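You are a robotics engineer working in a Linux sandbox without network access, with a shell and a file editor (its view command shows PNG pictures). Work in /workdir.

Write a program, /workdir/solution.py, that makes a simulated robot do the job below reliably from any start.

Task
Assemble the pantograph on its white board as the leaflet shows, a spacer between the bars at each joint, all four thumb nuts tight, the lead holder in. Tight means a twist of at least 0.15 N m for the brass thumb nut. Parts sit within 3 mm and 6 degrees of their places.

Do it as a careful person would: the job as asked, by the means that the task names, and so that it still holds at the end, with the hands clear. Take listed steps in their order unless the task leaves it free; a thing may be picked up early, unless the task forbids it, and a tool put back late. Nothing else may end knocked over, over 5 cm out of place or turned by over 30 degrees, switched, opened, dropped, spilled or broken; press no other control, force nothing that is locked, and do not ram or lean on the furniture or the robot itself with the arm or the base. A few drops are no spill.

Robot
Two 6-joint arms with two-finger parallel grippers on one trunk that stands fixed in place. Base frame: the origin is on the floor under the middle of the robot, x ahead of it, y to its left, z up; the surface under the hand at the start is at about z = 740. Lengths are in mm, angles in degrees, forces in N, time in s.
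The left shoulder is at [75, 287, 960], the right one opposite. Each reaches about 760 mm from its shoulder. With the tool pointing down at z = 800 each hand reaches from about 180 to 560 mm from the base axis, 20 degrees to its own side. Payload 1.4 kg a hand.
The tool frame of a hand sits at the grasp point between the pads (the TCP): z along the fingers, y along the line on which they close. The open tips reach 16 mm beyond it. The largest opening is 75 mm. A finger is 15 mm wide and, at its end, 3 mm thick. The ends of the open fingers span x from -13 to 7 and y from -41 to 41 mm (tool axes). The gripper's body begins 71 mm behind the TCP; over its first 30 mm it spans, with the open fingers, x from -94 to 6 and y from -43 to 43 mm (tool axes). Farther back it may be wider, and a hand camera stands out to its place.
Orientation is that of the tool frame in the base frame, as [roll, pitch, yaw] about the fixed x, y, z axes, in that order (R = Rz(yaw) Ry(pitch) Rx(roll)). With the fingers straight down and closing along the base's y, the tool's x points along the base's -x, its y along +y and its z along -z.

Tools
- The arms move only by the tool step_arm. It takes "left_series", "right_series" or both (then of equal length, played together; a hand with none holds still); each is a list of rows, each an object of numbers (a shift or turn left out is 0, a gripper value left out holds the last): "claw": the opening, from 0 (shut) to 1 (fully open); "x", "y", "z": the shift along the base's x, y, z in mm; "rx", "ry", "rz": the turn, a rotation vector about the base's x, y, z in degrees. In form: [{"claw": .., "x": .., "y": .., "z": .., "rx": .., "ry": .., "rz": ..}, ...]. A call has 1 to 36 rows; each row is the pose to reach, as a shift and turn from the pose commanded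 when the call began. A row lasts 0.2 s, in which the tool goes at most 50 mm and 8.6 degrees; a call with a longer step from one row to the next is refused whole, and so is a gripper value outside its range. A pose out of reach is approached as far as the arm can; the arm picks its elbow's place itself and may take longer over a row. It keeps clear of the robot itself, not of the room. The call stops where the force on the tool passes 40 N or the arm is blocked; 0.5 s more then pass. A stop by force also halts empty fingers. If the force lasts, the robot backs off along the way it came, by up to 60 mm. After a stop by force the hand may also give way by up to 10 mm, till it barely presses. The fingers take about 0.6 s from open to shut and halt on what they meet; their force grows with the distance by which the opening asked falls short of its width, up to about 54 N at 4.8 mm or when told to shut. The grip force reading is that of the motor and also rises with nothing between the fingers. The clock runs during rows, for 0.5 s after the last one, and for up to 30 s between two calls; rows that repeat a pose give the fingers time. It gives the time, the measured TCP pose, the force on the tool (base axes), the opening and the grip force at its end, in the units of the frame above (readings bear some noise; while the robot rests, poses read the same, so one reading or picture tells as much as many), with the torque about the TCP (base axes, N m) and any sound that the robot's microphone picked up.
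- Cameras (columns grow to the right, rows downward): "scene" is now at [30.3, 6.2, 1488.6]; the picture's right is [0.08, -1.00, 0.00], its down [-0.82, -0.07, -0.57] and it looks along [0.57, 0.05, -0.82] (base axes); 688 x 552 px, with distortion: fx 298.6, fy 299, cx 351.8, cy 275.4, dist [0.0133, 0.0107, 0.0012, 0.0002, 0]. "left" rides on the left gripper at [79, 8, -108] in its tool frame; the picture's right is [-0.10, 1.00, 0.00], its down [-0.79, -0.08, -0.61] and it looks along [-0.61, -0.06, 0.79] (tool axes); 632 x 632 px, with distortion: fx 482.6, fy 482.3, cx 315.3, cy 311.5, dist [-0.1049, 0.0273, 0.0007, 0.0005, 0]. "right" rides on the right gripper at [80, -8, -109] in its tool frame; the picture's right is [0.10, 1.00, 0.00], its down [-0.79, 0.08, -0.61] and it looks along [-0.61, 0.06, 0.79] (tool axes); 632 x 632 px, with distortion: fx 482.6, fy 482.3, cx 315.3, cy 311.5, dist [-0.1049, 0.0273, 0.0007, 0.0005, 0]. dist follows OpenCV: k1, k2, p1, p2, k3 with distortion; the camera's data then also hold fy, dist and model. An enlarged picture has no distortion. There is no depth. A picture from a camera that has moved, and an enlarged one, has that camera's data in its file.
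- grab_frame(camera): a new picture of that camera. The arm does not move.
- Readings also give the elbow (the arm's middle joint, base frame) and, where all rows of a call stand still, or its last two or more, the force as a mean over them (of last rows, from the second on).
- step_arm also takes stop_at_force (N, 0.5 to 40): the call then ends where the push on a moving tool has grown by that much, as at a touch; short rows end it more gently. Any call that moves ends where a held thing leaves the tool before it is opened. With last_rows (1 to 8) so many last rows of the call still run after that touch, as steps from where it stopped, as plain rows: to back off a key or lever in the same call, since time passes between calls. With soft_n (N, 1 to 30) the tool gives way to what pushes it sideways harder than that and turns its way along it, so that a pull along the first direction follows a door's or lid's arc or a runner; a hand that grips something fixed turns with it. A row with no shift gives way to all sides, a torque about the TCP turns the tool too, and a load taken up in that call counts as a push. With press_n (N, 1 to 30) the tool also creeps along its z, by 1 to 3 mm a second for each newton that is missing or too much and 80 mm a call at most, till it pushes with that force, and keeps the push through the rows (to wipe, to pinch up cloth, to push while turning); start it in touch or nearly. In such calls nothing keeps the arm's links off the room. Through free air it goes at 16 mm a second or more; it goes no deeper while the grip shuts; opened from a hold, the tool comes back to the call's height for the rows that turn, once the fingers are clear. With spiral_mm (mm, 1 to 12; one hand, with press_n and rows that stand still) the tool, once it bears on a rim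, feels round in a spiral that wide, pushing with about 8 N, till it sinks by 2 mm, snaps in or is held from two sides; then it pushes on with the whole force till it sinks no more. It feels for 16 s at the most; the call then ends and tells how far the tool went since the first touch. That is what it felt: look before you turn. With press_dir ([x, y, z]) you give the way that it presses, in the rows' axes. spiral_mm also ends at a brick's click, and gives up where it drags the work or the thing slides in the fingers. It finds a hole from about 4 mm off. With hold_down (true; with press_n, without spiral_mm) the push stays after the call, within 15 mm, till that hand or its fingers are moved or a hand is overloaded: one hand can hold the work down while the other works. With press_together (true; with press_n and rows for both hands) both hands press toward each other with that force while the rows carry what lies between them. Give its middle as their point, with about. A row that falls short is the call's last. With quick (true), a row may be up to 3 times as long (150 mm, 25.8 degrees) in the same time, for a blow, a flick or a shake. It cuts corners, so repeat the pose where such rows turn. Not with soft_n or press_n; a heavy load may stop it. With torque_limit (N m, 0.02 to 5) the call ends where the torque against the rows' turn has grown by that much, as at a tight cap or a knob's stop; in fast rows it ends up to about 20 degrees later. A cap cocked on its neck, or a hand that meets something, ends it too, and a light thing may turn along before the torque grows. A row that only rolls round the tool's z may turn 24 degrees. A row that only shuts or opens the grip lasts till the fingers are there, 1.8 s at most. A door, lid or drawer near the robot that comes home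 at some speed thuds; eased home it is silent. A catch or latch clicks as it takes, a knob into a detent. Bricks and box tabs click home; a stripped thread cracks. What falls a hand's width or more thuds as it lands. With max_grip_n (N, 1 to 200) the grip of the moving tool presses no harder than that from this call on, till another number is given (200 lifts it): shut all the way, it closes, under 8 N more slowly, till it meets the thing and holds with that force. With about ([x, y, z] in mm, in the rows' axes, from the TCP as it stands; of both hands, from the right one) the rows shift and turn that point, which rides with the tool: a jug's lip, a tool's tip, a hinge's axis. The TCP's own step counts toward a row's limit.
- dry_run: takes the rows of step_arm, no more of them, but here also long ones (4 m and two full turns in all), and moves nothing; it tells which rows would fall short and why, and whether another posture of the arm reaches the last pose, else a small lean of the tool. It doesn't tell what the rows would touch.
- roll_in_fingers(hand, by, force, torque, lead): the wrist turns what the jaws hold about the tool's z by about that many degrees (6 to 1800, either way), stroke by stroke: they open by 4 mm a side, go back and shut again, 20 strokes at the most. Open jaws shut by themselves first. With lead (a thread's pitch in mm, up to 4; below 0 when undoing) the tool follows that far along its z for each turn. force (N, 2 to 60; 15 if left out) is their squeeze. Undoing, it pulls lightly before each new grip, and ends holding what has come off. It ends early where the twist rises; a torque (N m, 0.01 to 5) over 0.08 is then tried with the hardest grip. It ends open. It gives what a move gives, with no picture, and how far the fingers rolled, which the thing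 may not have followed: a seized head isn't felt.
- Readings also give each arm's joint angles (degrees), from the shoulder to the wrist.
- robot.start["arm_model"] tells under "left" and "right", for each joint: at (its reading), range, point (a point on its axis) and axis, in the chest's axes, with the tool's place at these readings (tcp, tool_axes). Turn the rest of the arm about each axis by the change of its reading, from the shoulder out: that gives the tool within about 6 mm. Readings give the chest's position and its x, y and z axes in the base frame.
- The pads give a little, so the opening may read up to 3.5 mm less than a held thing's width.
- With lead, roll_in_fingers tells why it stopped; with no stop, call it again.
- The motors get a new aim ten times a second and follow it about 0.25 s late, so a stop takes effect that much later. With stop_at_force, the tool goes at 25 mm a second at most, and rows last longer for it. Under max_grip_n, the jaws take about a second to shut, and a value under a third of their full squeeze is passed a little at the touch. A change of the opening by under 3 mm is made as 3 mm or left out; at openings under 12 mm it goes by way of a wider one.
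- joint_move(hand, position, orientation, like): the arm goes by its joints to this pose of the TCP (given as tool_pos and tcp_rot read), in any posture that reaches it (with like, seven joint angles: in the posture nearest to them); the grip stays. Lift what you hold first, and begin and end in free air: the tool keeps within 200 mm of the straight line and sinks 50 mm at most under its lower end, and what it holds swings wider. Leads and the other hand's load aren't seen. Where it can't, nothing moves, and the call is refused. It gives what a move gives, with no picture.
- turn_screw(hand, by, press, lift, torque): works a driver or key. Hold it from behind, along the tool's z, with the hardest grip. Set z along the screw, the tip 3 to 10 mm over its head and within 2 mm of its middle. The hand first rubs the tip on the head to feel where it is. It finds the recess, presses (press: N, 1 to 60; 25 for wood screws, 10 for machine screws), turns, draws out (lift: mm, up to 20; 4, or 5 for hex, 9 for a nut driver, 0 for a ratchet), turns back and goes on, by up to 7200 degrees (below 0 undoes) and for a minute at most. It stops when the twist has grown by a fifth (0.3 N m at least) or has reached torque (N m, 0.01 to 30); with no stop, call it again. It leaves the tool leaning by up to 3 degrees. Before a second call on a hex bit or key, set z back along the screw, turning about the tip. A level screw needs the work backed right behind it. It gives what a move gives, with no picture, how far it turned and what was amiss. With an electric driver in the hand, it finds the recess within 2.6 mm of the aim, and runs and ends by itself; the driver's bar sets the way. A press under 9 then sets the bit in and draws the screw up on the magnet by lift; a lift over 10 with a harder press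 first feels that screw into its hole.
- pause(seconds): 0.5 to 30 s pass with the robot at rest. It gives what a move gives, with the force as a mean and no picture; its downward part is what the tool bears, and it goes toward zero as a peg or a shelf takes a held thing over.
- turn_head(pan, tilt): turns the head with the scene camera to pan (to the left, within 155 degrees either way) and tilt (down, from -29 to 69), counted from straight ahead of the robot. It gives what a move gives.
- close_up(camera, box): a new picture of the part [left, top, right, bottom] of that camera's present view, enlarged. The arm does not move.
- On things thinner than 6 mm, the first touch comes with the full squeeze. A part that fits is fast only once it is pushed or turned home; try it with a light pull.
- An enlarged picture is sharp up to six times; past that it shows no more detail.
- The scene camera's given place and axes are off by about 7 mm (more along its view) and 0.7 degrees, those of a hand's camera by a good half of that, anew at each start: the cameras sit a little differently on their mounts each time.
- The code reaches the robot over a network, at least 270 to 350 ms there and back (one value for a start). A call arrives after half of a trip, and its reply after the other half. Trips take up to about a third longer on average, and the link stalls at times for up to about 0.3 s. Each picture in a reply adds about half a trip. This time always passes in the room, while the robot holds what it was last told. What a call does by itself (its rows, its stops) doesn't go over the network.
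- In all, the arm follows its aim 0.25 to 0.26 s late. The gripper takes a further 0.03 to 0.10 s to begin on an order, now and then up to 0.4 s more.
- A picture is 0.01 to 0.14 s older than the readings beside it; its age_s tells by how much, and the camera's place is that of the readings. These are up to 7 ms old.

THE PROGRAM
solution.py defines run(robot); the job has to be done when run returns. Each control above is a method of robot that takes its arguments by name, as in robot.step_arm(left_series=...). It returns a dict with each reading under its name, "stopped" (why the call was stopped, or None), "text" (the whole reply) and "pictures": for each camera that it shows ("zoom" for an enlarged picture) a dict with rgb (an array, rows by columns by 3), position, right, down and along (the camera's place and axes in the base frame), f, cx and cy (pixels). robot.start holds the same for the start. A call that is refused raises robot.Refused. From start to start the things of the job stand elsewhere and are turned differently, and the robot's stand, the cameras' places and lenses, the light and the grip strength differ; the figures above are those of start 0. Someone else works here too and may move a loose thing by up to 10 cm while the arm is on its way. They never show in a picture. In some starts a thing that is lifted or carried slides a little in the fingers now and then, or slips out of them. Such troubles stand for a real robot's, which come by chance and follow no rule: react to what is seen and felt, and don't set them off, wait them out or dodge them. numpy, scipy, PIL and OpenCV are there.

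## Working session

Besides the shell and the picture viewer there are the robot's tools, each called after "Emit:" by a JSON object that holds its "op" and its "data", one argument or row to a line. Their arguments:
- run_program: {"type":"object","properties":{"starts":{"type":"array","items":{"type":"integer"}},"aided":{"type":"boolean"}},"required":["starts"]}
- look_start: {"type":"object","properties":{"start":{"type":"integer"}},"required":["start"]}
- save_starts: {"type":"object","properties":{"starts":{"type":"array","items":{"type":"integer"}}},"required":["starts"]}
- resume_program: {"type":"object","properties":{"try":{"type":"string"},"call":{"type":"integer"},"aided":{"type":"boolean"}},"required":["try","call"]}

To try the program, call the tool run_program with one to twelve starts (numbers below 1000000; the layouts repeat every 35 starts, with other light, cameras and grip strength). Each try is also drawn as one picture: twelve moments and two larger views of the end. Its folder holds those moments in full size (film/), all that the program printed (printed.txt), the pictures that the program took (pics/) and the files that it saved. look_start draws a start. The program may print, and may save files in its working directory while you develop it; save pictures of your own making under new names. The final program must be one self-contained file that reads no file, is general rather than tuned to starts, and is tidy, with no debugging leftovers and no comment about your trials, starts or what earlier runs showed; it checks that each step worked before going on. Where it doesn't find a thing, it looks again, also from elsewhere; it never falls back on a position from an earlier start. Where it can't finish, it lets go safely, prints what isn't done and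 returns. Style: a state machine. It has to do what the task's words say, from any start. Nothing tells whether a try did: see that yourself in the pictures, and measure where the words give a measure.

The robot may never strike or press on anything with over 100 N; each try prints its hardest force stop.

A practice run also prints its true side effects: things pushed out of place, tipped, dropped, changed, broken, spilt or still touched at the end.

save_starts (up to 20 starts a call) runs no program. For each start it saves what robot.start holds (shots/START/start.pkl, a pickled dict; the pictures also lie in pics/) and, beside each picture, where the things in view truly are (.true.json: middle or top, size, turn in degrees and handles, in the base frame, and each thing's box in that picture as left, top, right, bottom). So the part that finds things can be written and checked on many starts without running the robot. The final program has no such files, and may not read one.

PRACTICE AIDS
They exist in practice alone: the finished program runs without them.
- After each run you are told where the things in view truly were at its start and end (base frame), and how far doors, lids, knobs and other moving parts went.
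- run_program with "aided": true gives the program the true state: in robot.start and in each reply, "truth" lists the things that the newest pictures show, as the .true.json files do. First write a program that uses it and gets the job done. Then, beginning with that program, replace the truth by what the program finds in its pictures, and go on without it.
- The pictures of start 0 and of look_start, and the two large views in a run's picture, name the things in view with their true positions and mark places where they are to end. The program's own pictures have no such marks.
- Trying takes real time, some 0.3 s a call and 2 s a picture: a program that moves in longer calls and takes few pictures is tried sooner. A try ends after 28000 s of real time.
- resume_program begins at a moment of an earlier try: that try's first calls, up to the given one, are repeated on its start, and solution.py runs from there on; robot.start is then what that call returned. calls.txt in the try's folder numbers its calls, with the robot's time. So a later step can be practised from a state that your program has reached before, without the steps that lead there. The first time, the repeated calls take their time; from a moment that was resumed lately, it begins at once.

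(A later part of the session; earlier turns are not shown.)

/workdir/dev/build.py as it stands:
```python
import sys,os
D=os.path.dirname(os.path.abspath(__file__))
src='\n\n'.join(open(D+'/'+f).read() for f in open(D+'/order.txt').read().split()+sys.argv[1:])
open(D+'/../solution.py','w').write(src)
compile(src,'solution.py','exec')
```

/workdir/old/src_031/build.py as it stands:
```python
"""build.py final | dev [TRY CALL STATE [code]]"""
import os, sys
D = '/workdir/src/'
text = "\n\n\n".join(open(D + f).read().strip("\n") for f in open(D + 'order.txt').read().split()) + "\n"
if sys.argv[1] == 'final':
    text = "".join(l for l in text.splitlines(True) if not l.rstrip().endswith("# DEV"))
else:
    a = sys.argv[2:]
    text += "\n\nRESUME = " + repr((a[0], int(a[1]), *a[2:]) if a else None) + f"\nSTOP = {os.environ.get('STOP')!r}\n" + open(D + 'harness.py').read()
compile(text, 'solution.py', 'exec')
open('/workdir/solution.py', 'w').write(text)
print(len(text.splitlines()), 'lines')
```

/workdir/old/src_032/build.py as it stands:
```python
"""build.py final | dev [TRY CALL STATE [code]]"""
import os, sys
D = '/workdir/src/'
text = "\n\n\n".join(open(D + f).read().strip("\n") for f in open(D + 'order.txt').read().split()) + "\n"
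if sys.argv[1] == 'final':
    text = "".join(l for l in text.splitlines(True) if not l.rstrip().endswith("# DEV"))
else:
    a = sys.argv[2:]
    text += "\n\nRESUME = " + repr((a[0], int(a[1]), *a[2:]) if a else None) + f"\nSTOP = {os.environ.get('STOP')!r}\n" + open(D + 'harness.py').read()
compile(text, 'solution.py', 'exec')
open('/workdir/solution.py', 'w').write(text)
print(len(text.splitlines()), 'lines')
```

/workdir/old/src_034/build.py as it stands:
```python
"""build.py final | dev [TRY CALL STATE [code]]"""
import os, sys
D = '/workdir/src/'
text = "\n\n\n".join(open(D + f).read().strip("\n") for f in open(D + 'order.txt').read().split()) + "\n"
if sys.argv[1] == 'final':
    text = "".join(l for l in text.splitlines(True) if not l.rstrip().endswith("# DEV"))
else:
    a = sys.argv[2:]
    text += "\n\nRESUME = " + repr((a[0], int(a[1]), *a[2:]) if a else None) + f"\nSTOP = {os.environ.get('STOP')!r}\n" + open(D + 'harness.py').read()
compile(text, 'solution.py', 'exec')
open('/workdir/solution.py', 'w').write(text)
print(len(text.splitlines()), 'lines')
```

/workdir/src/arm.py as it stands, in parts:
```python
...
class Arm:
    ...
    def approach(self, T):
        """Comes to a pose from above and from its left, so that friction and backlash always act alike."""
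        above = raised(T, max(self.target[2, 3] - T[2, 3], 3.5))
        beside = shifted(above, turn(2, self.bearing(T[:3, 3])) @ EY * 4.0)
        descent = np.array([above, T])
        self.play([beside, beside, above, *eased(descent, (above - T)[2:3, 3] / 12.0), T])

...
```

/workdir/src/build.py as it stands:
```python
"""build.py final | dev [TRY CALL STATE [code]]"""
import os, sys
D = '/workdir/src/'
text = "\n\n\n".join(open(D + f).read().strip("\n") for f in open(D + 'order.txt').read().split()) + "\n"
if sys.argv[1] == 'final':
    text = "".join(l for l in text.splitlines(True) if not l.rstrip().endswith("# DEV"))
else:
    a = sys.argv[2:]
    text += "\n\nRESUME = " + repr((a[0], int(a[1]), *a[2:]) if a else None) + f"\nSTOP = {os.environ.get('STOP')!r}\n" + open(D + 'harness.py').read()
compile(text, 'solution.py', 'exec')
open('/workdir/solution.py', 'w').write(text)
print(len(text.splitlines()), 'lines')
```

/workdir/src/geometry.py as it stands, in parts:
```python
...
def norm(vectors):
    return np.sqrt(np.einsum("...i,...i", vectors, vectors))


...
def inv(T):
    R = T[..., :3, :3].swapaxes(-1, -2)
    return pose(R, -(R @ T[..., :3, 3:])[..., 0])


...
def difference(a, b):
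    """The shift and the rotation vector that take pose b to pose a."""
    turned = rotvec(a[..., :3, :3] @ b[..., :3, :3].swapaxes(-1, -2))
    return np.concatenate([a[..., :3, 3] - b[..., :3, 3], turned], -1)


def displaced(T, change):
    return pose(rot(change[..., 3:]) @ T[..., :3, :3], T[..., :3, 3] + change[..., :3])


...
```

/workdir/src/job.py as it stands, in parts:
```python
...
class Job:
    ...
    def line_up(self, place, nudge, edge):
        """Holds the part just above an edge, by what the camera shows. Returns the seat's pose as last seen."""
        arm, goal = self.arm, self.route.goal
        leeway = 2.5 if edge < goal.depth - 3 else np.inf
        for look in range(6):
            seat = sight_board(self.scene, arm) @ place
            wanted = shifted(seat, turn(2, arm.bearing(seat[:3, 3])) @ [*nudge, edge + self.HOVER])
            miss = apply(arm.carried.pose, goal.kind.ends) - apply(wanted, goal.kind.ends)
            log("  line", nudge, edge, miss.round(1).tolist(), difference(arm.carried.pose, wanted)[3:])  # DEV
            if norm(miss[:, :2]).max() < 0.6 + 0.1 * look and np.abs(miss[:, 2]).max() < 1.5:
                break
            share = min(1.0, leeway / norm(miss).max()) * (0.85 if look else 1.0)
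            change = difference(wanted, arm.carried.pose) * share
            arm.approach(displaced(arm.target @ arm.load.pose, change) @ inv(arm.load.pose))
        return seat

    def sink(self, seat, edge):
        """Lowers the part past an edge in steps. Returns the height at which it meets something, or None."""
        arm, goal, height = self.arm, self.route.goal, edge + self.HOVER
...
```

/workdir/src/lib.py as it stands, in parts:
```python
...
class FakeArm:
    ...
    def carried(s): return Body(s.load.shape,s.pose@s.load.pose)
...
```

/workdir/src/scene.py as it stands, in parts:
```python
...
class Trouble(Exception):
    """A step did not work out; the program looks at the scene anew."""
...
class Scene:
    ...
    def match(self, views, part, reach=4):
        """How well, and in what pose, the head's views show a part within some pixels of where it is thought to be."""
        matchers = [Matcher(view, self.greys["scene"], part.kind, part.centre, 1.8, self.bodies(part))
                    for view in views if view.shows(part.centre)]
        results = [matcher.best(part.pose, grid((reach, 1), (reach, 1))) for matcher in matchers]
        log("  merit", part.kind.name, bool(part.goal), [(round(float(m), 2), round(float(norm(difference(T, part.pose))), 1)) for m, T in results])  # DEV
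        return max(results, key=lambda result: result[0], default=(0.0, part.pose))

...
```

```bash
cd /workdir; diff <(cat old/src_034/job.py) src/job.py; diff old/src_034/sight.py src/sight.py; diff old/src_034/scene.py src/scene.py; diff old/src_034/planner.py src/planner.py; diff old/src_034/arm.py src/arm.py; cat src/harness.py
```

```text
28c28
<     PATIENCE, HOVER, STUCK = 14, 3.0, 3.2
---
>     PATIENCE, HOVER, STUCK, ASTRAY = 14, 3.0, 3.2, 6.0
264c264
<             if reached > lower + self.STUCK:
---
>             if reached > lower + self.STUCK or norm(difference(arm.carried.pose, seat)[:2]) > self.ASTRAY:
280c280
<         """Makes sure that the part just let go sits in its place."""
---
>         """Makes sure that the part just let go sits in its place; in doubt, it looks from farther back."""
282,285c282,283
<         for attempt in range(2):
<             if attempt:
<                 arm.travel(raised(arm.target, 30), scene.skyline(), FULL_OPENING)
<             board = sight_board(scene, arm) if attempt else scene.board
---
>         for step in ((0, 0, 0), (-60, 0, 20)):
>             arm.travel(shifted(arm.target, turn(2, arm.bearing(part.centre)) @ step), scene.skyline(), FULL_OPENING)
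287,288c285
<             seen = None if seen is None else scene.board @ inv(board) @ seen
<             if seen is not None and part.fits(seen):
---
>             if part.fits(seen):
305a303,305
>         if nut.failures and sight_mounted(scene, arm, nut) is None:
>             nut.goal, nut.pose, nut.turned = None, None, 0.0
>             raise Trouble("the nut has left its stud")
327,328c327
<         seen = sight_mounted(self.scene, self.arm, nut)
<         if seen is None or not nut.fits(seen):
---
>         if not nut.fits(sight_mounted(self.scene, self.arm, nut)):
128,130c128,132
<     """The pose in which the hand sees a part at or above its seat, or None."""
<     view, covers = arm.look(part.centre + 4 * EZ, part.kind.span + 30), scene.bodies(part)
<     above = grid((1, 1), (1, 1), (9, 1), 0, (6, 1) if part.kind.long else 0, 0) + [0, 0, 7, 0, 0, 0]
---
>     """The pose on the board in which the hand sees a part at, above or beside its seat, or None."""
>     error = sight_board(scene, arm) @ inv(scene.board)
>     view, covers = arm.look(part.centre + 4 * EZ, part.kind.span + 40), scene.bodies(part)
>     view.camera = inv(error) @ view.camera
>     aside, rocks = ((1, 1), (6, 1)) if part.kind.long else ((10, 1), 0)
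133c135
<                 (0.75, [1, 1, 8, 3, 4, 2], above))
---
>                 (0.75, [aside[0], aside[0], 8, 3, 4, 2], grid(aside, aside, (9, 1), 0, rocks, 0) + [0, 0, 7, 0, 0, 0]))
26c26,28
<         """Whether a pose in which it is seen is as good as its own."""
---
>         """Whether a pose in which it is seen, if any, is as good as its own."""
>         if seen is None:
>             return False
28c30
<         return norm(miss[:, :2]).max() < 5.0 and np.abs(miss[:, 2]).max() < 3.0 and tilt(seen) < 6
---
>         return norm(miss[:, :2]).max() < 3.5 and np.abs(miss[:, 2]).max() < 3.0 and tilt(seen) < 6
150,151c152,155
<             if part.goal in STEPS[0] and self.is_bare(part) and self.merit(views, part) < self.FOUND - 0.1:
<                 part.goal = None
---
>             if part.goal in STEPS[0] and self.is_bare(part):
>                 merit, seen = self.match(views, part, 12)
>                 if merit < self.FOUND - 0.1 or norm(difference(seen, part.pose)) > 3.0:
>                     part.goal = part.pose = None
153c157
<             parts = [part for part in self.loose(kind) if part.pose is None or self.merit(views, part) < self.SURE]
---
>             parts = [part for part in self.loose(kind) if part.pose is None or self.match(views, part)[0] < self.SURE]
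175,182c179,185
<     def merit(self, views, part):
<         """How well the head's views show a part where it is thought to be."""
<         matchers = (Matcher(view, self.greys["scene"], part.kind, part.centre, 1.8, self.bodies(part))
<                     for view in views if view.shows(part.centre))
<         merit = max((matcher.best(part.pose, grid((4, 1), (4, 1)))[0] for matcher in matchers), default=0.0)  # DEV
<         log("  merit", part.kind.name, bool(part.goal), merit)  # DEV
<         return merit  # DEV
<         return max((matcher.best(part.pose, grid((4, 1), (4, 1)))[0] for matcher in matchers), default=0.0)
---
>     def match(self, views, part, reach=4):
>         """How well, and in what pose, the head's views show a part within some pixels of where it is thought to be."""
>         matchers = [Matcher(view, self.greys["scene"], part.kind, part.centre, 1.8, self.bodies(part))
>                     for view in views if view.shows(part.centre)]
>         results = [matcher.best(part.pose, grid((reach, 1), (reach, 1))) for matcher in matchers]
>         log("  merit", part.kind.name, bool(part.goal), [(round(float(m), 2), round(float(norm(difference(T, part.pose))), 1)) for m, T in results])  # DEV
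>         return max(results, key=lambda result: result[0], default=(0.0, part.pose))
18c18
<         cost[able] += (0.5 if height else 3.0) * np.exp(-margin.clip(0) / 7)
---
>         cost[able] += (0.15 if height else 1.0) * (3 * np.exp(-margin.clip(0) / 7) + 40 * np.exp(-margin.clip(0) / 3))
import pickle as _pickle
import glob as _glob
import traceback as _traceback
import time as _time


class Spy:
    """Dev only: counts calls, keeps a log, saves and loads checkpoints."""
    def __init__(self, robot):
        self._robot, self.calls, self.start, self.Refused = robot, RESUME[1] if RESUME else 0, robot.start, robot.Refused
        self.troubles = 0
        self.file, self.raw = open("log.txt", "a"), open("raw.txt", "a")
        self.now, self.last_truth, self.reply, self.t0 = robot.start.get("time_s", 0), [], robot.start, _time.time()

    def __getattr__(self, name):
        if name.startswith("__"):
        method = getattr(self._robot, name)
        def call(**k):
            self.calls += 1
            reply = method(**k)
            self.now = reply.get("time_s", self.now)
            if name in ("grab_frame", "close_up"):
                self.last_truth = reply.get("truth", [])
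            else:
                self.reply = reply
            plain = ("time_s", "chest", "head pan") + tuple(h + k for h in ("left", "right") for k in (
                "_tool_pos", "_tcp_rot", "_wrist_force", "_mean force", "_ft_torque", "_finger_gap", "_grip_force", "_joint angles", "_elbow", " joints allow"))
            odd = [l for l in reply["text"].split("\n") if l.strip() and not l.startswith(plain + ("stops so far",)) and "torque grew" not in l] if name not in ("grab_frame", "close_up") else []
            if odd:
                log("TEXT", name, odd)
            hands = [h for h in ("left", "right") if h + "_series" in k or k.get("hand") == h]
            print(self.calls, self.now, name, {q: (len(v) if q.endswith("series") else v) for q, v in k.items()},
                  *[reply.get(h + q) for h in hands for q in ("_tool_pos", "_tcp_rot", "_wrist_force", "_ft_torque", "_finger_gap", "_grip_force")], file=self.raw, flush=True)
            return reply
        return call


def log(*a):
    np.set_printoptions(suppress=True, linewidth=250, precision=1)
    a = [round(float(v), 2) if isinstance(v, (float, np.floating)) else v for v in a]
    print(f"[{SPY.calls} {SPY.now:.0f}s]", *a, file=SPY.file, flush=True)


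def status(arm):
    return "F" + str(SPY.reply.get(arm.hand + "_wrist_force")) + " T" + str(SPY.reply.get(arm.hand + "_ft_torque")) + f" gap {arm.gap}"


def versus(T, kind):
    """The estimate minus the truth, both relative to the board."""
    try:
        skin = kind.shape.skin
        centre = apply(T, (skin.min(0) + skin.max(0)) / 2)
        board = [t for t in SPY.last_truth if t["name"] == "pantograph board"]
        if board:
            SPY.board = flat(*board[0]["centre"][:2], BOARD_TOP, board[0]["yaw"] + 90)
        things = [t for t in SPY.last_truth if t["name"].split()[-1] == kind.name.split()[-1]]
        if not things:
            return ""
        centre = apply(SPY.board @ inv(SPY.job.scene.board), centre)
        t = min(things, key=lambda t: norm(centre - t["centre"]))
        return f"truth {t['centre']} tilt {t['tilt']} yaw {t['yaw']} d {(centre - t['centre']).round(1)} mytilt {tilt(T):.1f}"
    except Exception as e:
        return ""


def _names():
    named = {id(v): k for k, v in globals().items() if isinstance(v, (Shape, Kind)) or isinstance(v, type) and v.__module__ == Spy.__module__}
    named.update({id(g): f"GOALS[{i}]" for i, g in enumerate(GOALS)})
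    named.update({id(v.shape): f"{k}.shape" for k, v in globals().items() if isinstance(v, Kind)})
    named.update({id(s): f"State.{s.name}" for s in State})
    return named


def checkpoint(job):
    SPY.job = job
    log("==", job.state.name, f"real {_time.time() - SPY.t0:.0f} cpu {_time.process_time():.0f}")
    named = _names()
    class P(_pickle.Pickler):
        def persistent_id(self, o):
            if isinstance(o, Spy):
                return "SPY"
            if id(o) in named:
                return named[id(o)]
            if isinstance(o, Relief):
                return "None"
            if isinstance(o, np.ndarray) and o.ndim == 3 and o.shape[0] > 400 and o.shape[1] > 400:
                return f"np.zeros({o.shape}, np.uint8)"
    with open(f"state_{SPY.calls:04d}_{job.state.name}.pkl", "wb") as f:
        P(f).dump(job)
    SPY.troubles += job.state is State.RECOVER
    if job.state.name == STOP or SPY.troubles > 7 or _time.time() - SPY.t0 > 8400:
        raise Enough()


class Enough(Exception):
    pass


def load_state(path):
    class U(_pickle.Unpickler):
        def persistent_load(self, key):
            return eval(key)
    job = U(open(path, "rb")).load()
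    if not hasattr(job, "part"):
        job.part = job.nut if job.state.name in ("RUN_DOWN", "TIGHTEN") else job.route and job.route.part
    if job.route is not None:
        job.route.relief = job.scene.relief(job.route.part)
    return job


class Runner:
    def __init__(self, job):
        self.job = job

    def run(self):
        try:
            self.job.run()
        except Enough:
            log("STOPPED")
        except Exception:
            log("CRASH", _traceback.format_exc())
            raise
        log("END", [g.name for g in self.job.open_goals()])


def resume(robot):
    if not RESUME:
        return Runner(Job(robot))
    job = load_state(sorted(_glob.glob(f"/workdir/runs/{RESUME[0]}/state_{RESUME[1]:04d}_{RESUME[2]}*.pkl"))[0])
    if RESUME[3:]:
        globals()["job"] = job
        SPY.job = job
        try:
            exec(open(RESUME[3]).read() if RESUME[3].endswith(".py") else RESUME[3], globals())
        except Exception:
            log("CRASH", _traceback.format_exc())
            job.state = State.DONE
    return Runner(job)


def spy(robot):
    global SPY
    SPY = Spy(robot)
    import os
    log({k: v for k, v in os.environ.items() if "THREAD" in k}, cv2.getNumThreads())
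    return SPY


def overlay(view, things, covers=(), name=""):
    img = ((view.rgb / 255.) ** 0.8 * 255).astype(np.uint8)
    for u in view.project(visible_edges(view, things, covers)[0]):
        cv2.circle(img, (int(u[0] * 16), int(u[1] * 16)), 12, (255, 0, 255), -1, cv2.LINE_AA, 4)
    cv2.imwrite(f"ov_{SPY.calls:04d}{name}.jpg", img[..., ::-1], [cv2.IMWRITE_JPEG_QUALITY, 80])
```

```bash
cd /workdir; cat runs/034_start105/printed.txt | cut -c1-220 | head -40; sed -n 1,5p runs/034_start105/calls.txt | cut -c1-300; grep -n -i "stop" runs/034_start105/calls.txt | cut -c1-250 | head -20
```

```text
insert: the left arm was stopped: stopped in row 3 (left hand): the force on the tool passed its limit at 40 N (the readings are from after the stop); the commanded pose is now the measured one
recover: the left arm was stopped: stopped in row 3 (left hand): the force on the tool passed its limit at 40 N (the readings are from after the stop); the commanded pose is now the measured one
insert: the left arm was stopped: stopped in row 5 (left hand): the force on the tool passed its limit at 40 N (the readings are from after the stop); the commanded pose is now the measured one
run_down: the fingers missed the nut
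run_down: the fingers missed the nut
run_down: the fingers missed the nut
run_down: the fingers missed the nut
run_down: the fingers missed the nut
run_down: the fingers missed the nut
run_down: the fingers missed the nut
run_down: the fingers missed the nut
run_down: the fingers missed the nut
run_down: the fingers missed the nut
run_down: the fingers missed the nut
run_down: the fingers missed the nut
run_down: the fingers missed the nut
run_down: the fingers missed the nut
not done: thumb nut on the left joint
not done: thumb nut on the right joint
not done: thumb nut on the tracer joint
not done: lead holder in the socket
1 4.8 s step_arm
2 8.1 s step_arm
3 9.6 s turn_head
4 10.0 s grab_frame
5 11.2 s close_up
```

```bash
cd /workdir; cat src/pics.py; ls runs/034_start105/pics | wc -l; awk '{print $1,$2,$4}' runs/034_start105/calls.txt | sed -n 60,330p | awk '{printf "%s:%s ", $1, substr($3,1,2)} END{print ""}'
```

```text
"""pics.py RUN cols size calls…: montage of the program's own pictures by call number"""
import sys,glob,os,cv2,numpy as np,json
def pmap(d):
    calls=[(int(l.split()[0]),l.split()[1]) for l in open(d+'/calls.txt') if l.split()[3] in('grab_frame','close_up')]
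    files=sorted((f for f in glob.glob(d+'/pics/*.png') if not os.path.basename(f).startswith('000')),key=lambda f:int(os.path.basename(f).split('_')[0]))
    assert len(calls)==len(files),(len(calls),len(files))
    return {c:(f,t) for (c,t),f in zip(calls,files)}
if __name__=='__main__':
    d=glob.glob('/workdir/runs/'+sys.argv[1])[0]; cols,size=int(sys.argv[2]),int(sys.argv[3]); m=pmap(d); want=[]
    for a in sys.argv[4:]:
        lo,hi=(a.split('-')*2)[:2] if '-' not in a else a.split('-'); want+=[c for c in m if int(lo)<=c<=int(hi)]
    ims=[]
    for c in want:
        im=cv2.imread(m[c][0]); im=((im/255.)**0.75*255).astype(np.uint8); im=cv2.resize(im,(size,size),interpolation=cv2.INTER_AREA)
        cv2.putText(im,f'{c} {m[c][1]}',(3,16),0,0.5,(255,255,0),1,cv2.LINE_AA); ims.append(im)
    ims+=[ims[0]*0]*(-len(ims)%cols)
    cv2.imwrite('/tmp/m.png',np.vstack([np.hstack(ims[i:i+cols]) for i in range(0,len(ims),cols)]))
674
60:st 61:gr 62:st 63:gr 64:st 65:gr 66:cl 67:st 68:cl 69:st 70:st 71:st 72:st 73:cl 74:st 75:cl 76:gr 77:st 78:gr 79:st 80:gr 81:st 82:gr 83:st 84:gr 85:st 86:st 87:st 88:st 89:st 90:cl 91:st 92:cl 93:st 94:st 95:st 96:st 97:st 98:cl 99:st 100:cl 101:gr 102:st 103:gr 104:st 105:gr 106:st 107:gr 108:st 109:st 110:st 111:st 112:st 113:cl 114:st 115:cl 116:st 117:st 118:st 119:st 120:st 121:cl 122:st 123:cl 124:st 125:st 126:st 127:st 128:st 129:st 130:st 131:st 132:cl 133:st 134:st 135:st 136:st 137:cl 138:st 139:cl 140:gr 141:st 142:gr 143:st 144:gr 145:st 146:st 147:st 148:st 149:st 150:cl 151:st 152:st 153:cl 154:st 155:st 156:st 157:st 158:cl 159:st 160:cl 161:st 162:st 163:st 164:st 165:st 166:st 167:st 168:st 169:cl 170:st 171:st 172:st 173:st 174:cl 175:st 176:cl 177:gr 178:st 179:gr 180:st 181:gr 182:st 183:gr 184:st 185:st 186:st 187:st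 188:st 189:st 190:st 191:st 192:gr 193:cl 194:cl 195:cl 196:cl 197:st 198:cl 199:st 200:st 201:st 202:st 203:st 204:st 205:st 206:cl 207:st 208:cl 209:gr 210:st 211:st 212:st 213:st 214:st 215:st 216:gr 217:cl 218:cl 219:cl 220:cl 221:st 222:cl 223:st 224:st 225:st 226:st 227:st 228:st 229:cl 230:st 231:cl 232:gr 233:st 234:gr 235:st 236:gr 237:st 238:gr 239:st 240:gr 241:st 242:gr 243:st 244:st 245:st 246:st 247:st 248:st 249:st 250:cl 251:st 252:st 253:cl 254:st 255:st 256:st 257:st 258:st 259:cl 260:st 261:cl 262:gr 263:st 264:gr 265:st 266:st 267:st 268:st 269:st 270:cl 271:st 272:gr 273:cl 274:cl 275:cl 276:cl 277:st 278:cl 279:st 280:st 281:st 282:st 283:st 284:st 285:cl 286:st 287:cl 288:gr 289:st 290:gr 291:st 292:gr 293:st 294:gr 295:st 296:gr 297:st 298:gr 299:st 300:st 301:cl 302:st 303:cl 304:st 305:cl 306:st 307:cl 308:gr 309:st 310:gr 311:st 312:gr 313:st 314:gr 315:st 316:gr 317:st 318:gr 319:st 320:st 321:cl 322:st 323:cl 324:gr 325:st 326:gr 327:st 328:gr 329:st 330:gr 
```

```bash
cd /workdir; python3 src/pics.py 034_start105 5 330 229-252
```

```text
(no output)
```

View /tmp/m.png

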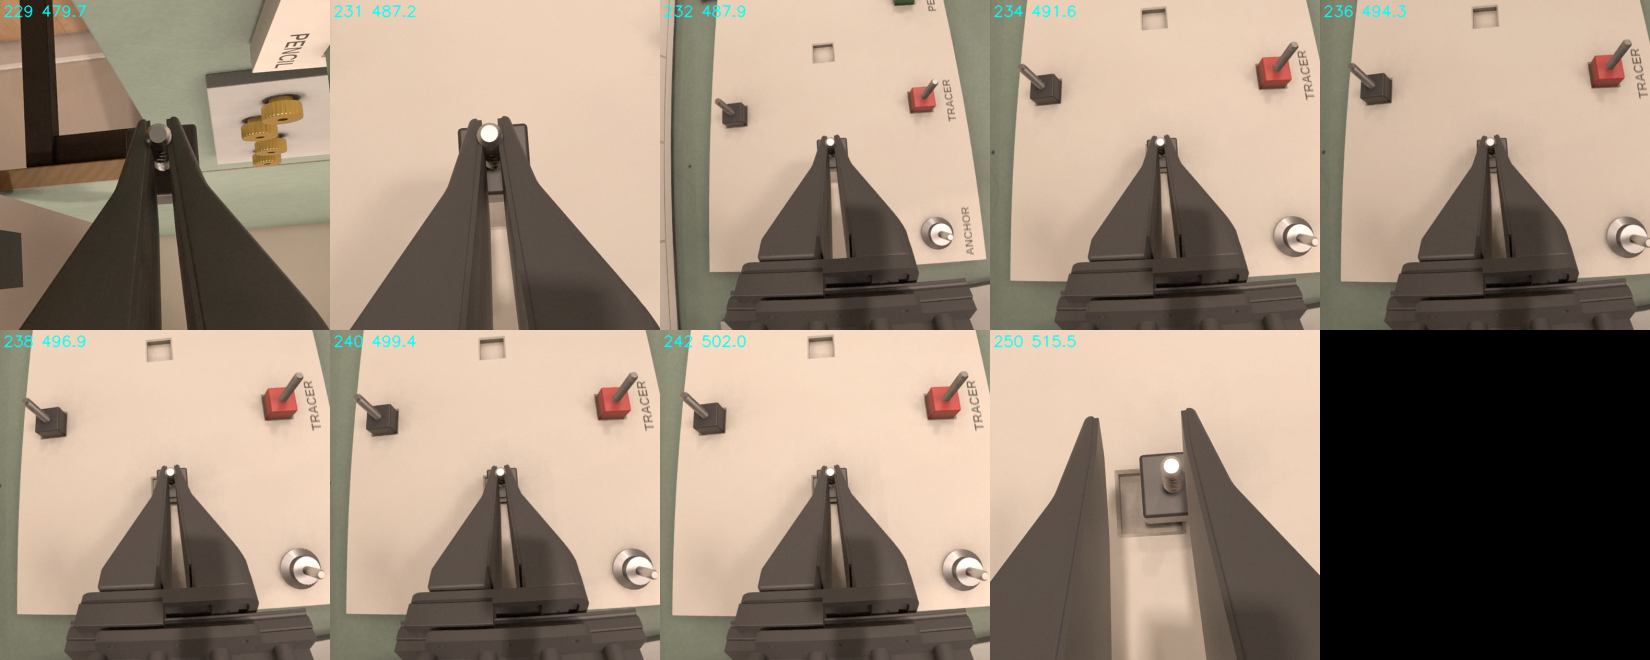

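```bash
cd /workdir; cat > /tmp/lat.py <<'E'
import glob,re,collections,numpy as np
by=collections.defaultdict(list); last=collections.defaultdict(list)
for d in sorted(glob.glob('/workdir/runs/0[23][0-9]_start*')):
    try: L=open(d+'/log.txt').read().split('\n')
    except: continue
    if int(d.split('/')[-1][:3])<27: continue
    goal=None; miss=None
    for l in L:
        m=re.match(r'\[(\d+) (\d+)s\] (.*)',l)
        if not m: continue
        r=m[3]
        if r.startswith('FETCH'): goal=r[6:r.index(' cost')]
        if not goal: continue
        k='block' if 'pocket' in goal else goal.split(' on ')[0].split(' from ')[0].split(' in ')[0]
        if ' line ' in r:
            miss=np.array(eval(re.search(r'(\[\[.*\]\])',r)[1]))
        if ' step ' in r:
            v=np.array(re.search(r'off \[(.*?)\]',r)[1].split(),float)
            by[k].append((np.hypot(*v[:2]),d.split('/')[-1],m[1]))
            if miss is not None: last[k].append((np.hypot(miss[:,0],miss[:,1]).max(),d.split('/')[-1],m[1])); miss=None
for k,v in by.items():
    v.sort(); print(k,len(v),np.percentile([a[0] for a in v],[50,90,99]).round(1),[(round(a,1),b,c) for a,b,c in v[-3:]])
print()
for k,v in last.items():
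    v.sort(); print(k,len(v),np.percentile([a[0] for a in v],[50,90,99]).round(1),[(round(a,1),b,c) for a,b,c in v[-3:]])
E
python3 /tmp/lat.py
```

```text
block 150 [1.4 2.7 3.7] [(np.float64(3.6), '027_start70', '98'), (np.float64(3.7), '027_start74', '185'), (np.float64(4.0), '031_start22', '105')]
long brown bar 96 [0.5 1.1 1.4] [(np.float64(1.4), '031_start36', '219'), (np.float64(1.4), '031_start34', '238'), (np.float64(1.5), '027_start97', '424')]
short pale bar 168 [0.5 1.  1.7] [(np.float64(1.7), '031_start22', '358'), (np.float64(1.8), '031_start34', '267'), (np.float64(2.0), '031_start22', '356')]
spacer 192 [0.9 1.9 3.5] [(np.float64(3.5), '027_start90', '368'), (np.float64(3.6), '031_start28', '358'), (np.float64(3.9), '031_start28', '357')]
long blue bar 90 [0.5 1.6 3.7] [(np.float64(3.1), '031_start24', '479'), (np.float64(3.5), '031_start24', '416'), (np.float64(4.9), '031_start24', '492')]
thumb nut 119 [1.4 2.8 5.5] [(np.float64(5.0), '027_start74', '537'), (np.float64(5.6), '027_start74', '551'), (np.float64(6.4), '027_start74', '511')]
lead holder 120 [1.3 2.8 4.5] [(np.float64(4.4), '027_start97', '967'), (np.float64(4.5), '027_start97', '970'), (np.float64(4.9), '027_start97', '968')]

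block 150 [0.5 0.8 1. ] [(np.float64(0.9), '031_start29', '132'), (np.float64(1.0), '027_start70', '88'), (np.float64(1.2), '027_start86', '128')]
long brown bar 24 [0.7 1.  1.5] [(np.float64(1.0), '031_start28', '238'), (np.float64(1.2), '027_start70', '349'), (np.float64(1.6), '031_start34', '234')]
short pale bar 48 [0.6 0.8 1.1] [(np.float64(0.9), '031_start24', '228'), (np.float64(0.9), '027_start76', '393'), (np.float64(1.3), '031_start22', '356')]
spacer 96 [0.5 0.8 1.8] [(np.float64(1.6), '027_start86', '303'), (np.float64(1.8), '027_start76', '335'), (np.float64(1.9), '027_start97', '530')]
long blue bar 39 [0.6 0.9 1.5] [(np.float64(1.3), '031_start24', '479'), (np.float64(1.4), '027_start74', '447'), (np.float64(1.5), '031_start33', '432')]
thumb nut 119 [0.5 0.8 1.1] [(np.float64(0.9), '031_start30', '506'), (np.float64(1.1), '031_start34', '755'), (np.float64(1.3), '031_start22', '431')]
lead holder 24 [0.6 0.8 1.1] [(np.float64(0.8), '027_start70', '884'), (np.float64(1.1), '027_start97', '966'), (np.float64(1.1), '031_start42', '674')]
```

```bash
cd /workdir; python3 - <<'E'
p='src/job.py'; s=open(p).read()
s=s.replace("PATIENCE, HOVER, STUCK, ASTRAY = 14, 3.0, 3.2, 6.0","PATIENCE, HOVER, STUCK, ASTRAY = 14, 3.0, 3.2, 3.5")
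s=s.replace("if reached > lower + self.STUCK or norm(difference(arm.carried.pose, seat)[:2]) > self.ASTRAY:","if reached > lower + self.STUCK:")
s=s.replace("""            arm.approach(displaced(arm.target @ arm.load.pose, change) @ inv(arm.load.pose))
        return seat
""","""            arm.approach(displaced(arm.target @ arm.load.pose, change) @ inv(arm.load.pose))
        if norm(difference(arm.carried.pose, wanted)[:2]) > self.ASTRAY:
            raise Trouble(f"the {goal.kind.name} does not come over its place")
        return seat
""")
open(p,'w').write(s)
E
cat src/lib.py | head -50; ls /tmp/scene*.pkl | wc -l; (python3 src/t_job.py n 0 11 13 14 16 17 > /tmp/tj_a.txt 2>&1 &) ; python3 src/t_job.py n 18 21 25 27 9 6 > /tmp/tj_b.txt 2>&1; sleep 20; cat /tmp/tj_a.txt /tmp/tj_b.txt
```

```text
import os,json,glob,pickle,sys,time
from PIL import Image
sys.path.insert(0,'/workdir/dev')
from mont import mont
from layouts import layout
D='/workdir/src'
for _f in open(D+'/order.txt').read().split():
    exec(compile(open(D+'/'+_f).read(),_f,'exec'))
np.set_printoptions(suppress=True,linewidth=170,precision=2)
def loadfile(f):
    p=json.load(open(f[:-4]+'.json')); p['rgb']=np.array(Image.open(f).convert('RGB')); return p
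def loadpic(run,n):
    return loadfile(glob.glob(f'/workdir/runs/{run}*/pics/{n:03d}_*.png')[0])
def draw(view,bodies,covers=(),up=1,img=None,col=(255,0,255),gamma=0.8):
    if img is None:
        img=cv2.resize(((view.rgb/255.)**gamma*255).astype(np.uint8),None,fx=up,fy=up,interpolation=cv2.INTER_CUBIC)
    if bodies:
        p=view.project(visible_edges(view,bodies,covers)[0])
        for u in (p+0.5)*up-0.5: cv2.circle(img,(int(u[0]*16),int(u[1]*16)),10,col,-1,cv2.LINE_AA,4)
    return img
SURVEYS=(0,1,3,4,5,7,9,12,13,19,25,32)
def survey_pics(s):
    return [loadfile(f) for f in sorted(glob.glob(f'/workdir/runs/008_start{s}/pics/*.png'))[-4:]]
class FakeArm:
    def __init__(s,c):
        s.c=c; s.pose=c['pose']; s.gap=c['gap']; s.hand=c['hand']; s.load=None
    @property
    def carried(s): return Body(s.load.shape,s.pose@s.load.pose)
    def look(s,*a):
        v=View.of(loadfile(s.c['file'])); v.camera=s.c['camera']; v.covers=[Body(finger_solids(round(s.gap)),s.pose,1.0)]
        return v
def case(c):
    sc=Scene(None); sc.board=c['board']; sc.mats={globals()[k]:T for k,T in c['mats'].items()}; sc.leaflet=c['leaflet']; sc.front=c['front']; sc.greys=c['greys']
    for p,(T,g) in zip(sc.parts,c['parts']): p.pose=T; p.goal=None if g is None else GOALS[g]
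    arm=FakeArm(c); part=None if c['part'] is None else sc.parts[c['part']]
    if c['load'] is not None: arm.load=Body(part.kind.shape,c['load'])
    return sc,arm,part
def cases(run): return pickle.load(open(glob.glob(f'/workdir/cases/{run}*.pkl')[0],'rb'))
def log(*a): pass
def overlay(*a,**k): pass
def versus(*a): return ''
def picmap(d):
    calls=[int(l.split()[0]) for l in open(d+'/raw.txt') if l.split()[2] in('grab_frame','close_up','turn_head')]
    files=sorted((f for f in glob.glob(d+'/pics/*.png') if not os.path.basename(f).startswith('000')),key=lambda f:int(os.path.basename(f).split('_')[0]))
    if len(calls)!=len(files): calls=[int(l.split()[0]) for l in open(d+'/raw.txt') if l.split()[2] in('grab_frame','close_up')]
    assert len(calls)==len(files),(len(calls),len(files))
    return dict(zip(calls,files))
31
0 sim 1652 cpu 44 gre1R36w14m34>35 red1R35w6m42>35 bla14R44w20m29>44+ bla8L10w20m52>10+ bla4L42w6m13>48 bla5R10w6m30>10+ bla1L28w6m70>28 bla4R52w6m23>52 lon0L20w22m56>20 sho0L20w22m53>20 spa4L44w20m30>44 spa6L52w20m21>52 spa3R35w20m62>35 spa3R35w20m56>35 sho0L20w22m45>20 lon6L20w22m41>20+ lon1R20w22m55>20 thu2L48w25m61>48/l64p52m21 thu1L35w25m26>35/l96p28m22 thu1R35w25m52>35/r80p44m25 thu1R35w25m56>35/l184p10m23 lea2R40w12m26>40
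11 sim 1625 cpu 44 gre0R20w14m53>20 bla2L44w6m25>44 bla5R35w6m36>35+ bla0L20w6m57>20 red3R48w6m22>48 bla8L48w20m43>42+ bla1L35w6m44>35 lon0L20w22m62>20 sho0L20w22m61>20 spa3L44w20m43>44 spa4L44w20m16>44 spa3R40w20m61>40 spa1R28w20m34>28 sho0L10w22m39>10 lon6L10w22m30>10+ lon1R28w22m63>28 thu2L44w25m58>44/l64p48m20 thu1L35w25m32>35/l112p28m29 thu1R40w25m49>40/l88p40m30 thu1R35w25m50>35/l184p10m24 lea1R35w12m22>35
13 sim 1535 cpu 44 gre1R20w14m32>20 red2R40w6m32>40 bla2L40w6m57>40 bla4R10w6m37>10+ bla0L20w6m57>20 bla18R38w6m13!s16r6>55+ bla2R44w6m64!s0r0>44 lon0L20w22m56>20 sho0L10w22m40>10 spa3L40w20m43>40 spa3L44w20m32>44 spa3R44w20m59>44 spa3R35w20m69>35 sho0L20w22m37>20 lon8L20w22m18>20+ lon2L28w22m23>28 thu2L40w25m58>40/l72p48m27 thu1L35w25m38>35/l112p20m20 thu1L40w25m31>40/l104p35m26 thu1R40w25m51>40/l184p10m26 lea1R40w12m27>40
14 sim 1432 cpu 50 gre1R28w14m37>28 red1R28w6m59>28 bla4R48w6m45>48 bla13R40w20m23>40+ bla8L0w20m23>0+ bla3L44w6m22>46 bla17R44w6m18!s0r3>44+ bla6L44w6m58!s0r0>46+ bla0L10w6m38!s0r0>10 lon0L0w22m30>0 sho0L10w22m46>10 spa2L28w20m40>28 spa3L35w20m35>35 spa1R28w20m17>28 spa2R28w20m65>28 sho0L10w22m39>10 lon5L10w22m37>10+ lon1L10w22m29>10 thu0L20w25m50>20/l112p20m21 thu0L20w25m28>20/l192p0m26 thu1R28w25m50>28/l184p10m26 thu1R28w25m43>28/l192p0m27 lea1R28w12m30>28
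16 sim 1421 cpu 35 gre0R10w20m31>10 red1R28w6m36>28 bla2R40w6m47>40 bla1R35w6m46>35 bla1R29w20m31>40 lon0L20w22m68>20 sho0L20w22m64>20 spa3R40w20m55>40 spa3R35w20m57>35 spa2R20w20m63>20 spa2R10w20m50>10 sho0L10w22m50>10 lon5L10w22m44>10+ lon1R10w22m54>10 thu2R44w25m42>44/r72p48m23 thu1R35w25m44>35/l120p28m30 thu0R20w25m51>20/r120p20m20 thu0R10w25m58>10/r184p10m23 lea1R28w12m30>28
17 sim 1344 cpu 47 gre1R28w14m64>28 red7R44w6m21>46+ red1R28w6m33>28 bla1L35w6m37>35 bla5R52w6m66>52 bla12L20w47m37>20+ bla6L38w6m10>52 lon0L0w22m36>0 sho0L0w22m35>0 spa2L10w20m35>10 spa2L20w20m39>20 spa2L28w20m36>28 spa3R28w20m54>28 sho0L10w22m42>10 lon5L10w22m32>10+ lon0L0w22m45>0+ lon0L10w22m44>10 thu0L10w25m50>10/l192p10m20 thu0L0w25m32>0/l192p0m26 thu0L20w25m43>20/l192p0m26 thu1L28w25m38>28/l208p12m27 lea1R20w12m23>20
18 sim 1463 cpu 46 gre0R10w20m43>10 red0R20w6m51>20 bla3R48w6m54>48 bla1R40w6m63>40 bla16R44w47m21>44+ bla7R44w6m52>46+ bla1R28w6m64>28 lon0L10w22m52>10 sho0L10w22m52>10 spa3L40w20m25>40 spa3R40w20m54>40 spa2R28w20m63>28 spa2R20w20m64>20 sho0L10w22m47>10 lon5L10w22m43>10+ lon1R20w22m64>20 thu1L40w25m53>40/l80p44m24 thu1L40w25m30>40/l176p10m17 thu1R28w25m43>28/r96p28m24 thu0R20w25m47>20/r144p20m23 lea1R28w12m35>28
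21 sim 1338 cpu 46 gre0R0w20m36>0 red0R20w6m61>20 bla2R44w6m54>44 bla2R40w6m25>40 bla13R35w6m24!s16r0>35+ bla6L44w6m55!s0r0>46+ bla0L10w6m34!s0r0>10 lon0L0w22m40>0 sho0L0w22m39>0 spa2L28w20m41>28 spa3L35w20m34>35 spa2R20w20m61>20 spa2R20w20m59>20 sho0L0w22m34>0 lon4L0w22m14>0 thu0L20w25m49>20/l120p28m28 thu1L28w25m39>28/l192p0m26 thu0R20w25m43>20/l184p10m23 thu0R20w25m39>20/l192p0m27 lea0R20w12m33>20
25 sim 1586 cpu 48 gre2R41w14m33>40 red11R10w6m27>10+ red7L44w6m45>46+ red0L10w6m38>10 bla2R48w6m39>48 bla2R44w6m24>44 bla18R48w47m19!s24r0>48+ bla7R44w6m48!s0r0>46+ bla1R28w6m40!s0r0>28 lon0L10w22m43>10 sho0L10w22m41>10 spa4R48w20m49>48 spa3R40w20m63>40 spa1R20w20m32>20 spa2R20w20m54>20 sho0L10w22m36>10 lon9L10w22m36>10+ lon4L32w22m28>32 thu1L40w25m38>40/l64p44m25 thu1R40w25m50>40/l136p20m21 thu1R28w25m57>28/r104p28m22 thu0R20w25m57>20/l184p10m26 lea1R40w12m31>40
27 sim 1390 cpu 47 gre0R10w20m44>10 red1R35w6m34>35 bla3R48w6m42>48 bla12R48w6m16>48+ bla5L44w6m38>46 bla17R44w20m18!s24r0>44+ bla7L44w6m38!s0r0>46+ bla0L10w6m35!s0r0>10 lon0L10w22m50>10 sho0L10w22m47>10 spa2L28w20m22>28 spa3L40w20m30>40 spa2R28w20m64>28 spa2R20w20m68>20 sho0L10w22m41>10 lon5L10w22m15>10 thu1L28w25m52>28/l104p28m23 thu1L28w25m32>28/l200p0m22 thu1R28w25m49>28/l192p10m16 thu0R20w25m51>20/l192p0m26 lea1R28w12m27>28
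9 sim 1611 cpu 41 gre0R20w20m39>20 red0R20w6m45>20 bla3R48w6m51>48 bla10R28w20m52>28+ bla5L44w6m48>46 bla16R54w6m27>23+ bla7L20w20m59>20+ bla3L42w20m28>48 lon0L20w22m64>20 sho1L20w22m63>20 spa4R48w20m54>48 spa3R35w20m57>35 spa2R28w20m68>28 spa2R20w20m61>20 sho1L28w22m70>28 lon7L10w22m38>10+ lon2R40w22m30>40 thu3R48w25m43>48/r56p52m23 thu1R35w25m52>35/l104p35m30 thu1R28w25m54>28/r96p28m24 thu0R20w25m59>20/r184p10m17 lea1R35w12m28>35
6 sim 1330 cpu 37 gre0R0w20m37>0 red0R10w6m58>10 bla2R40w6m37>40 bla2R40w6m23>40 bla11R35w20m30>35+ bla6L44w6m53>46+ bla0L10w6m49>10 lon0L0w22m43>0 sho0L10w22m56>10 spa1L28w20m23>28 spa3L35w20m34>35 spa0R20w20m31>20 spa0R20w20m23>20 sho0L0w22m36>0 lon2L10w22m27>10 thu1L20w25m49>20/l104p28m27 thu1L20w25m20>20/l192p0m24 thu0R20w25m39>20/l192p10m19 thu0R10w25m41>10/r192p10m17 lea0R20w12m42>20
```

```bash
cd /workdir; python3 src/build.py dev; mkdir -p old/src_035; cp src/*.py src/order.txt solution.py old/src_035/; df -h /workdir | tail -1; du -sh runs
```

```text
2200 lines
/dev/vda        252G  9.4G   72G  12% /
7.7G	runs
```

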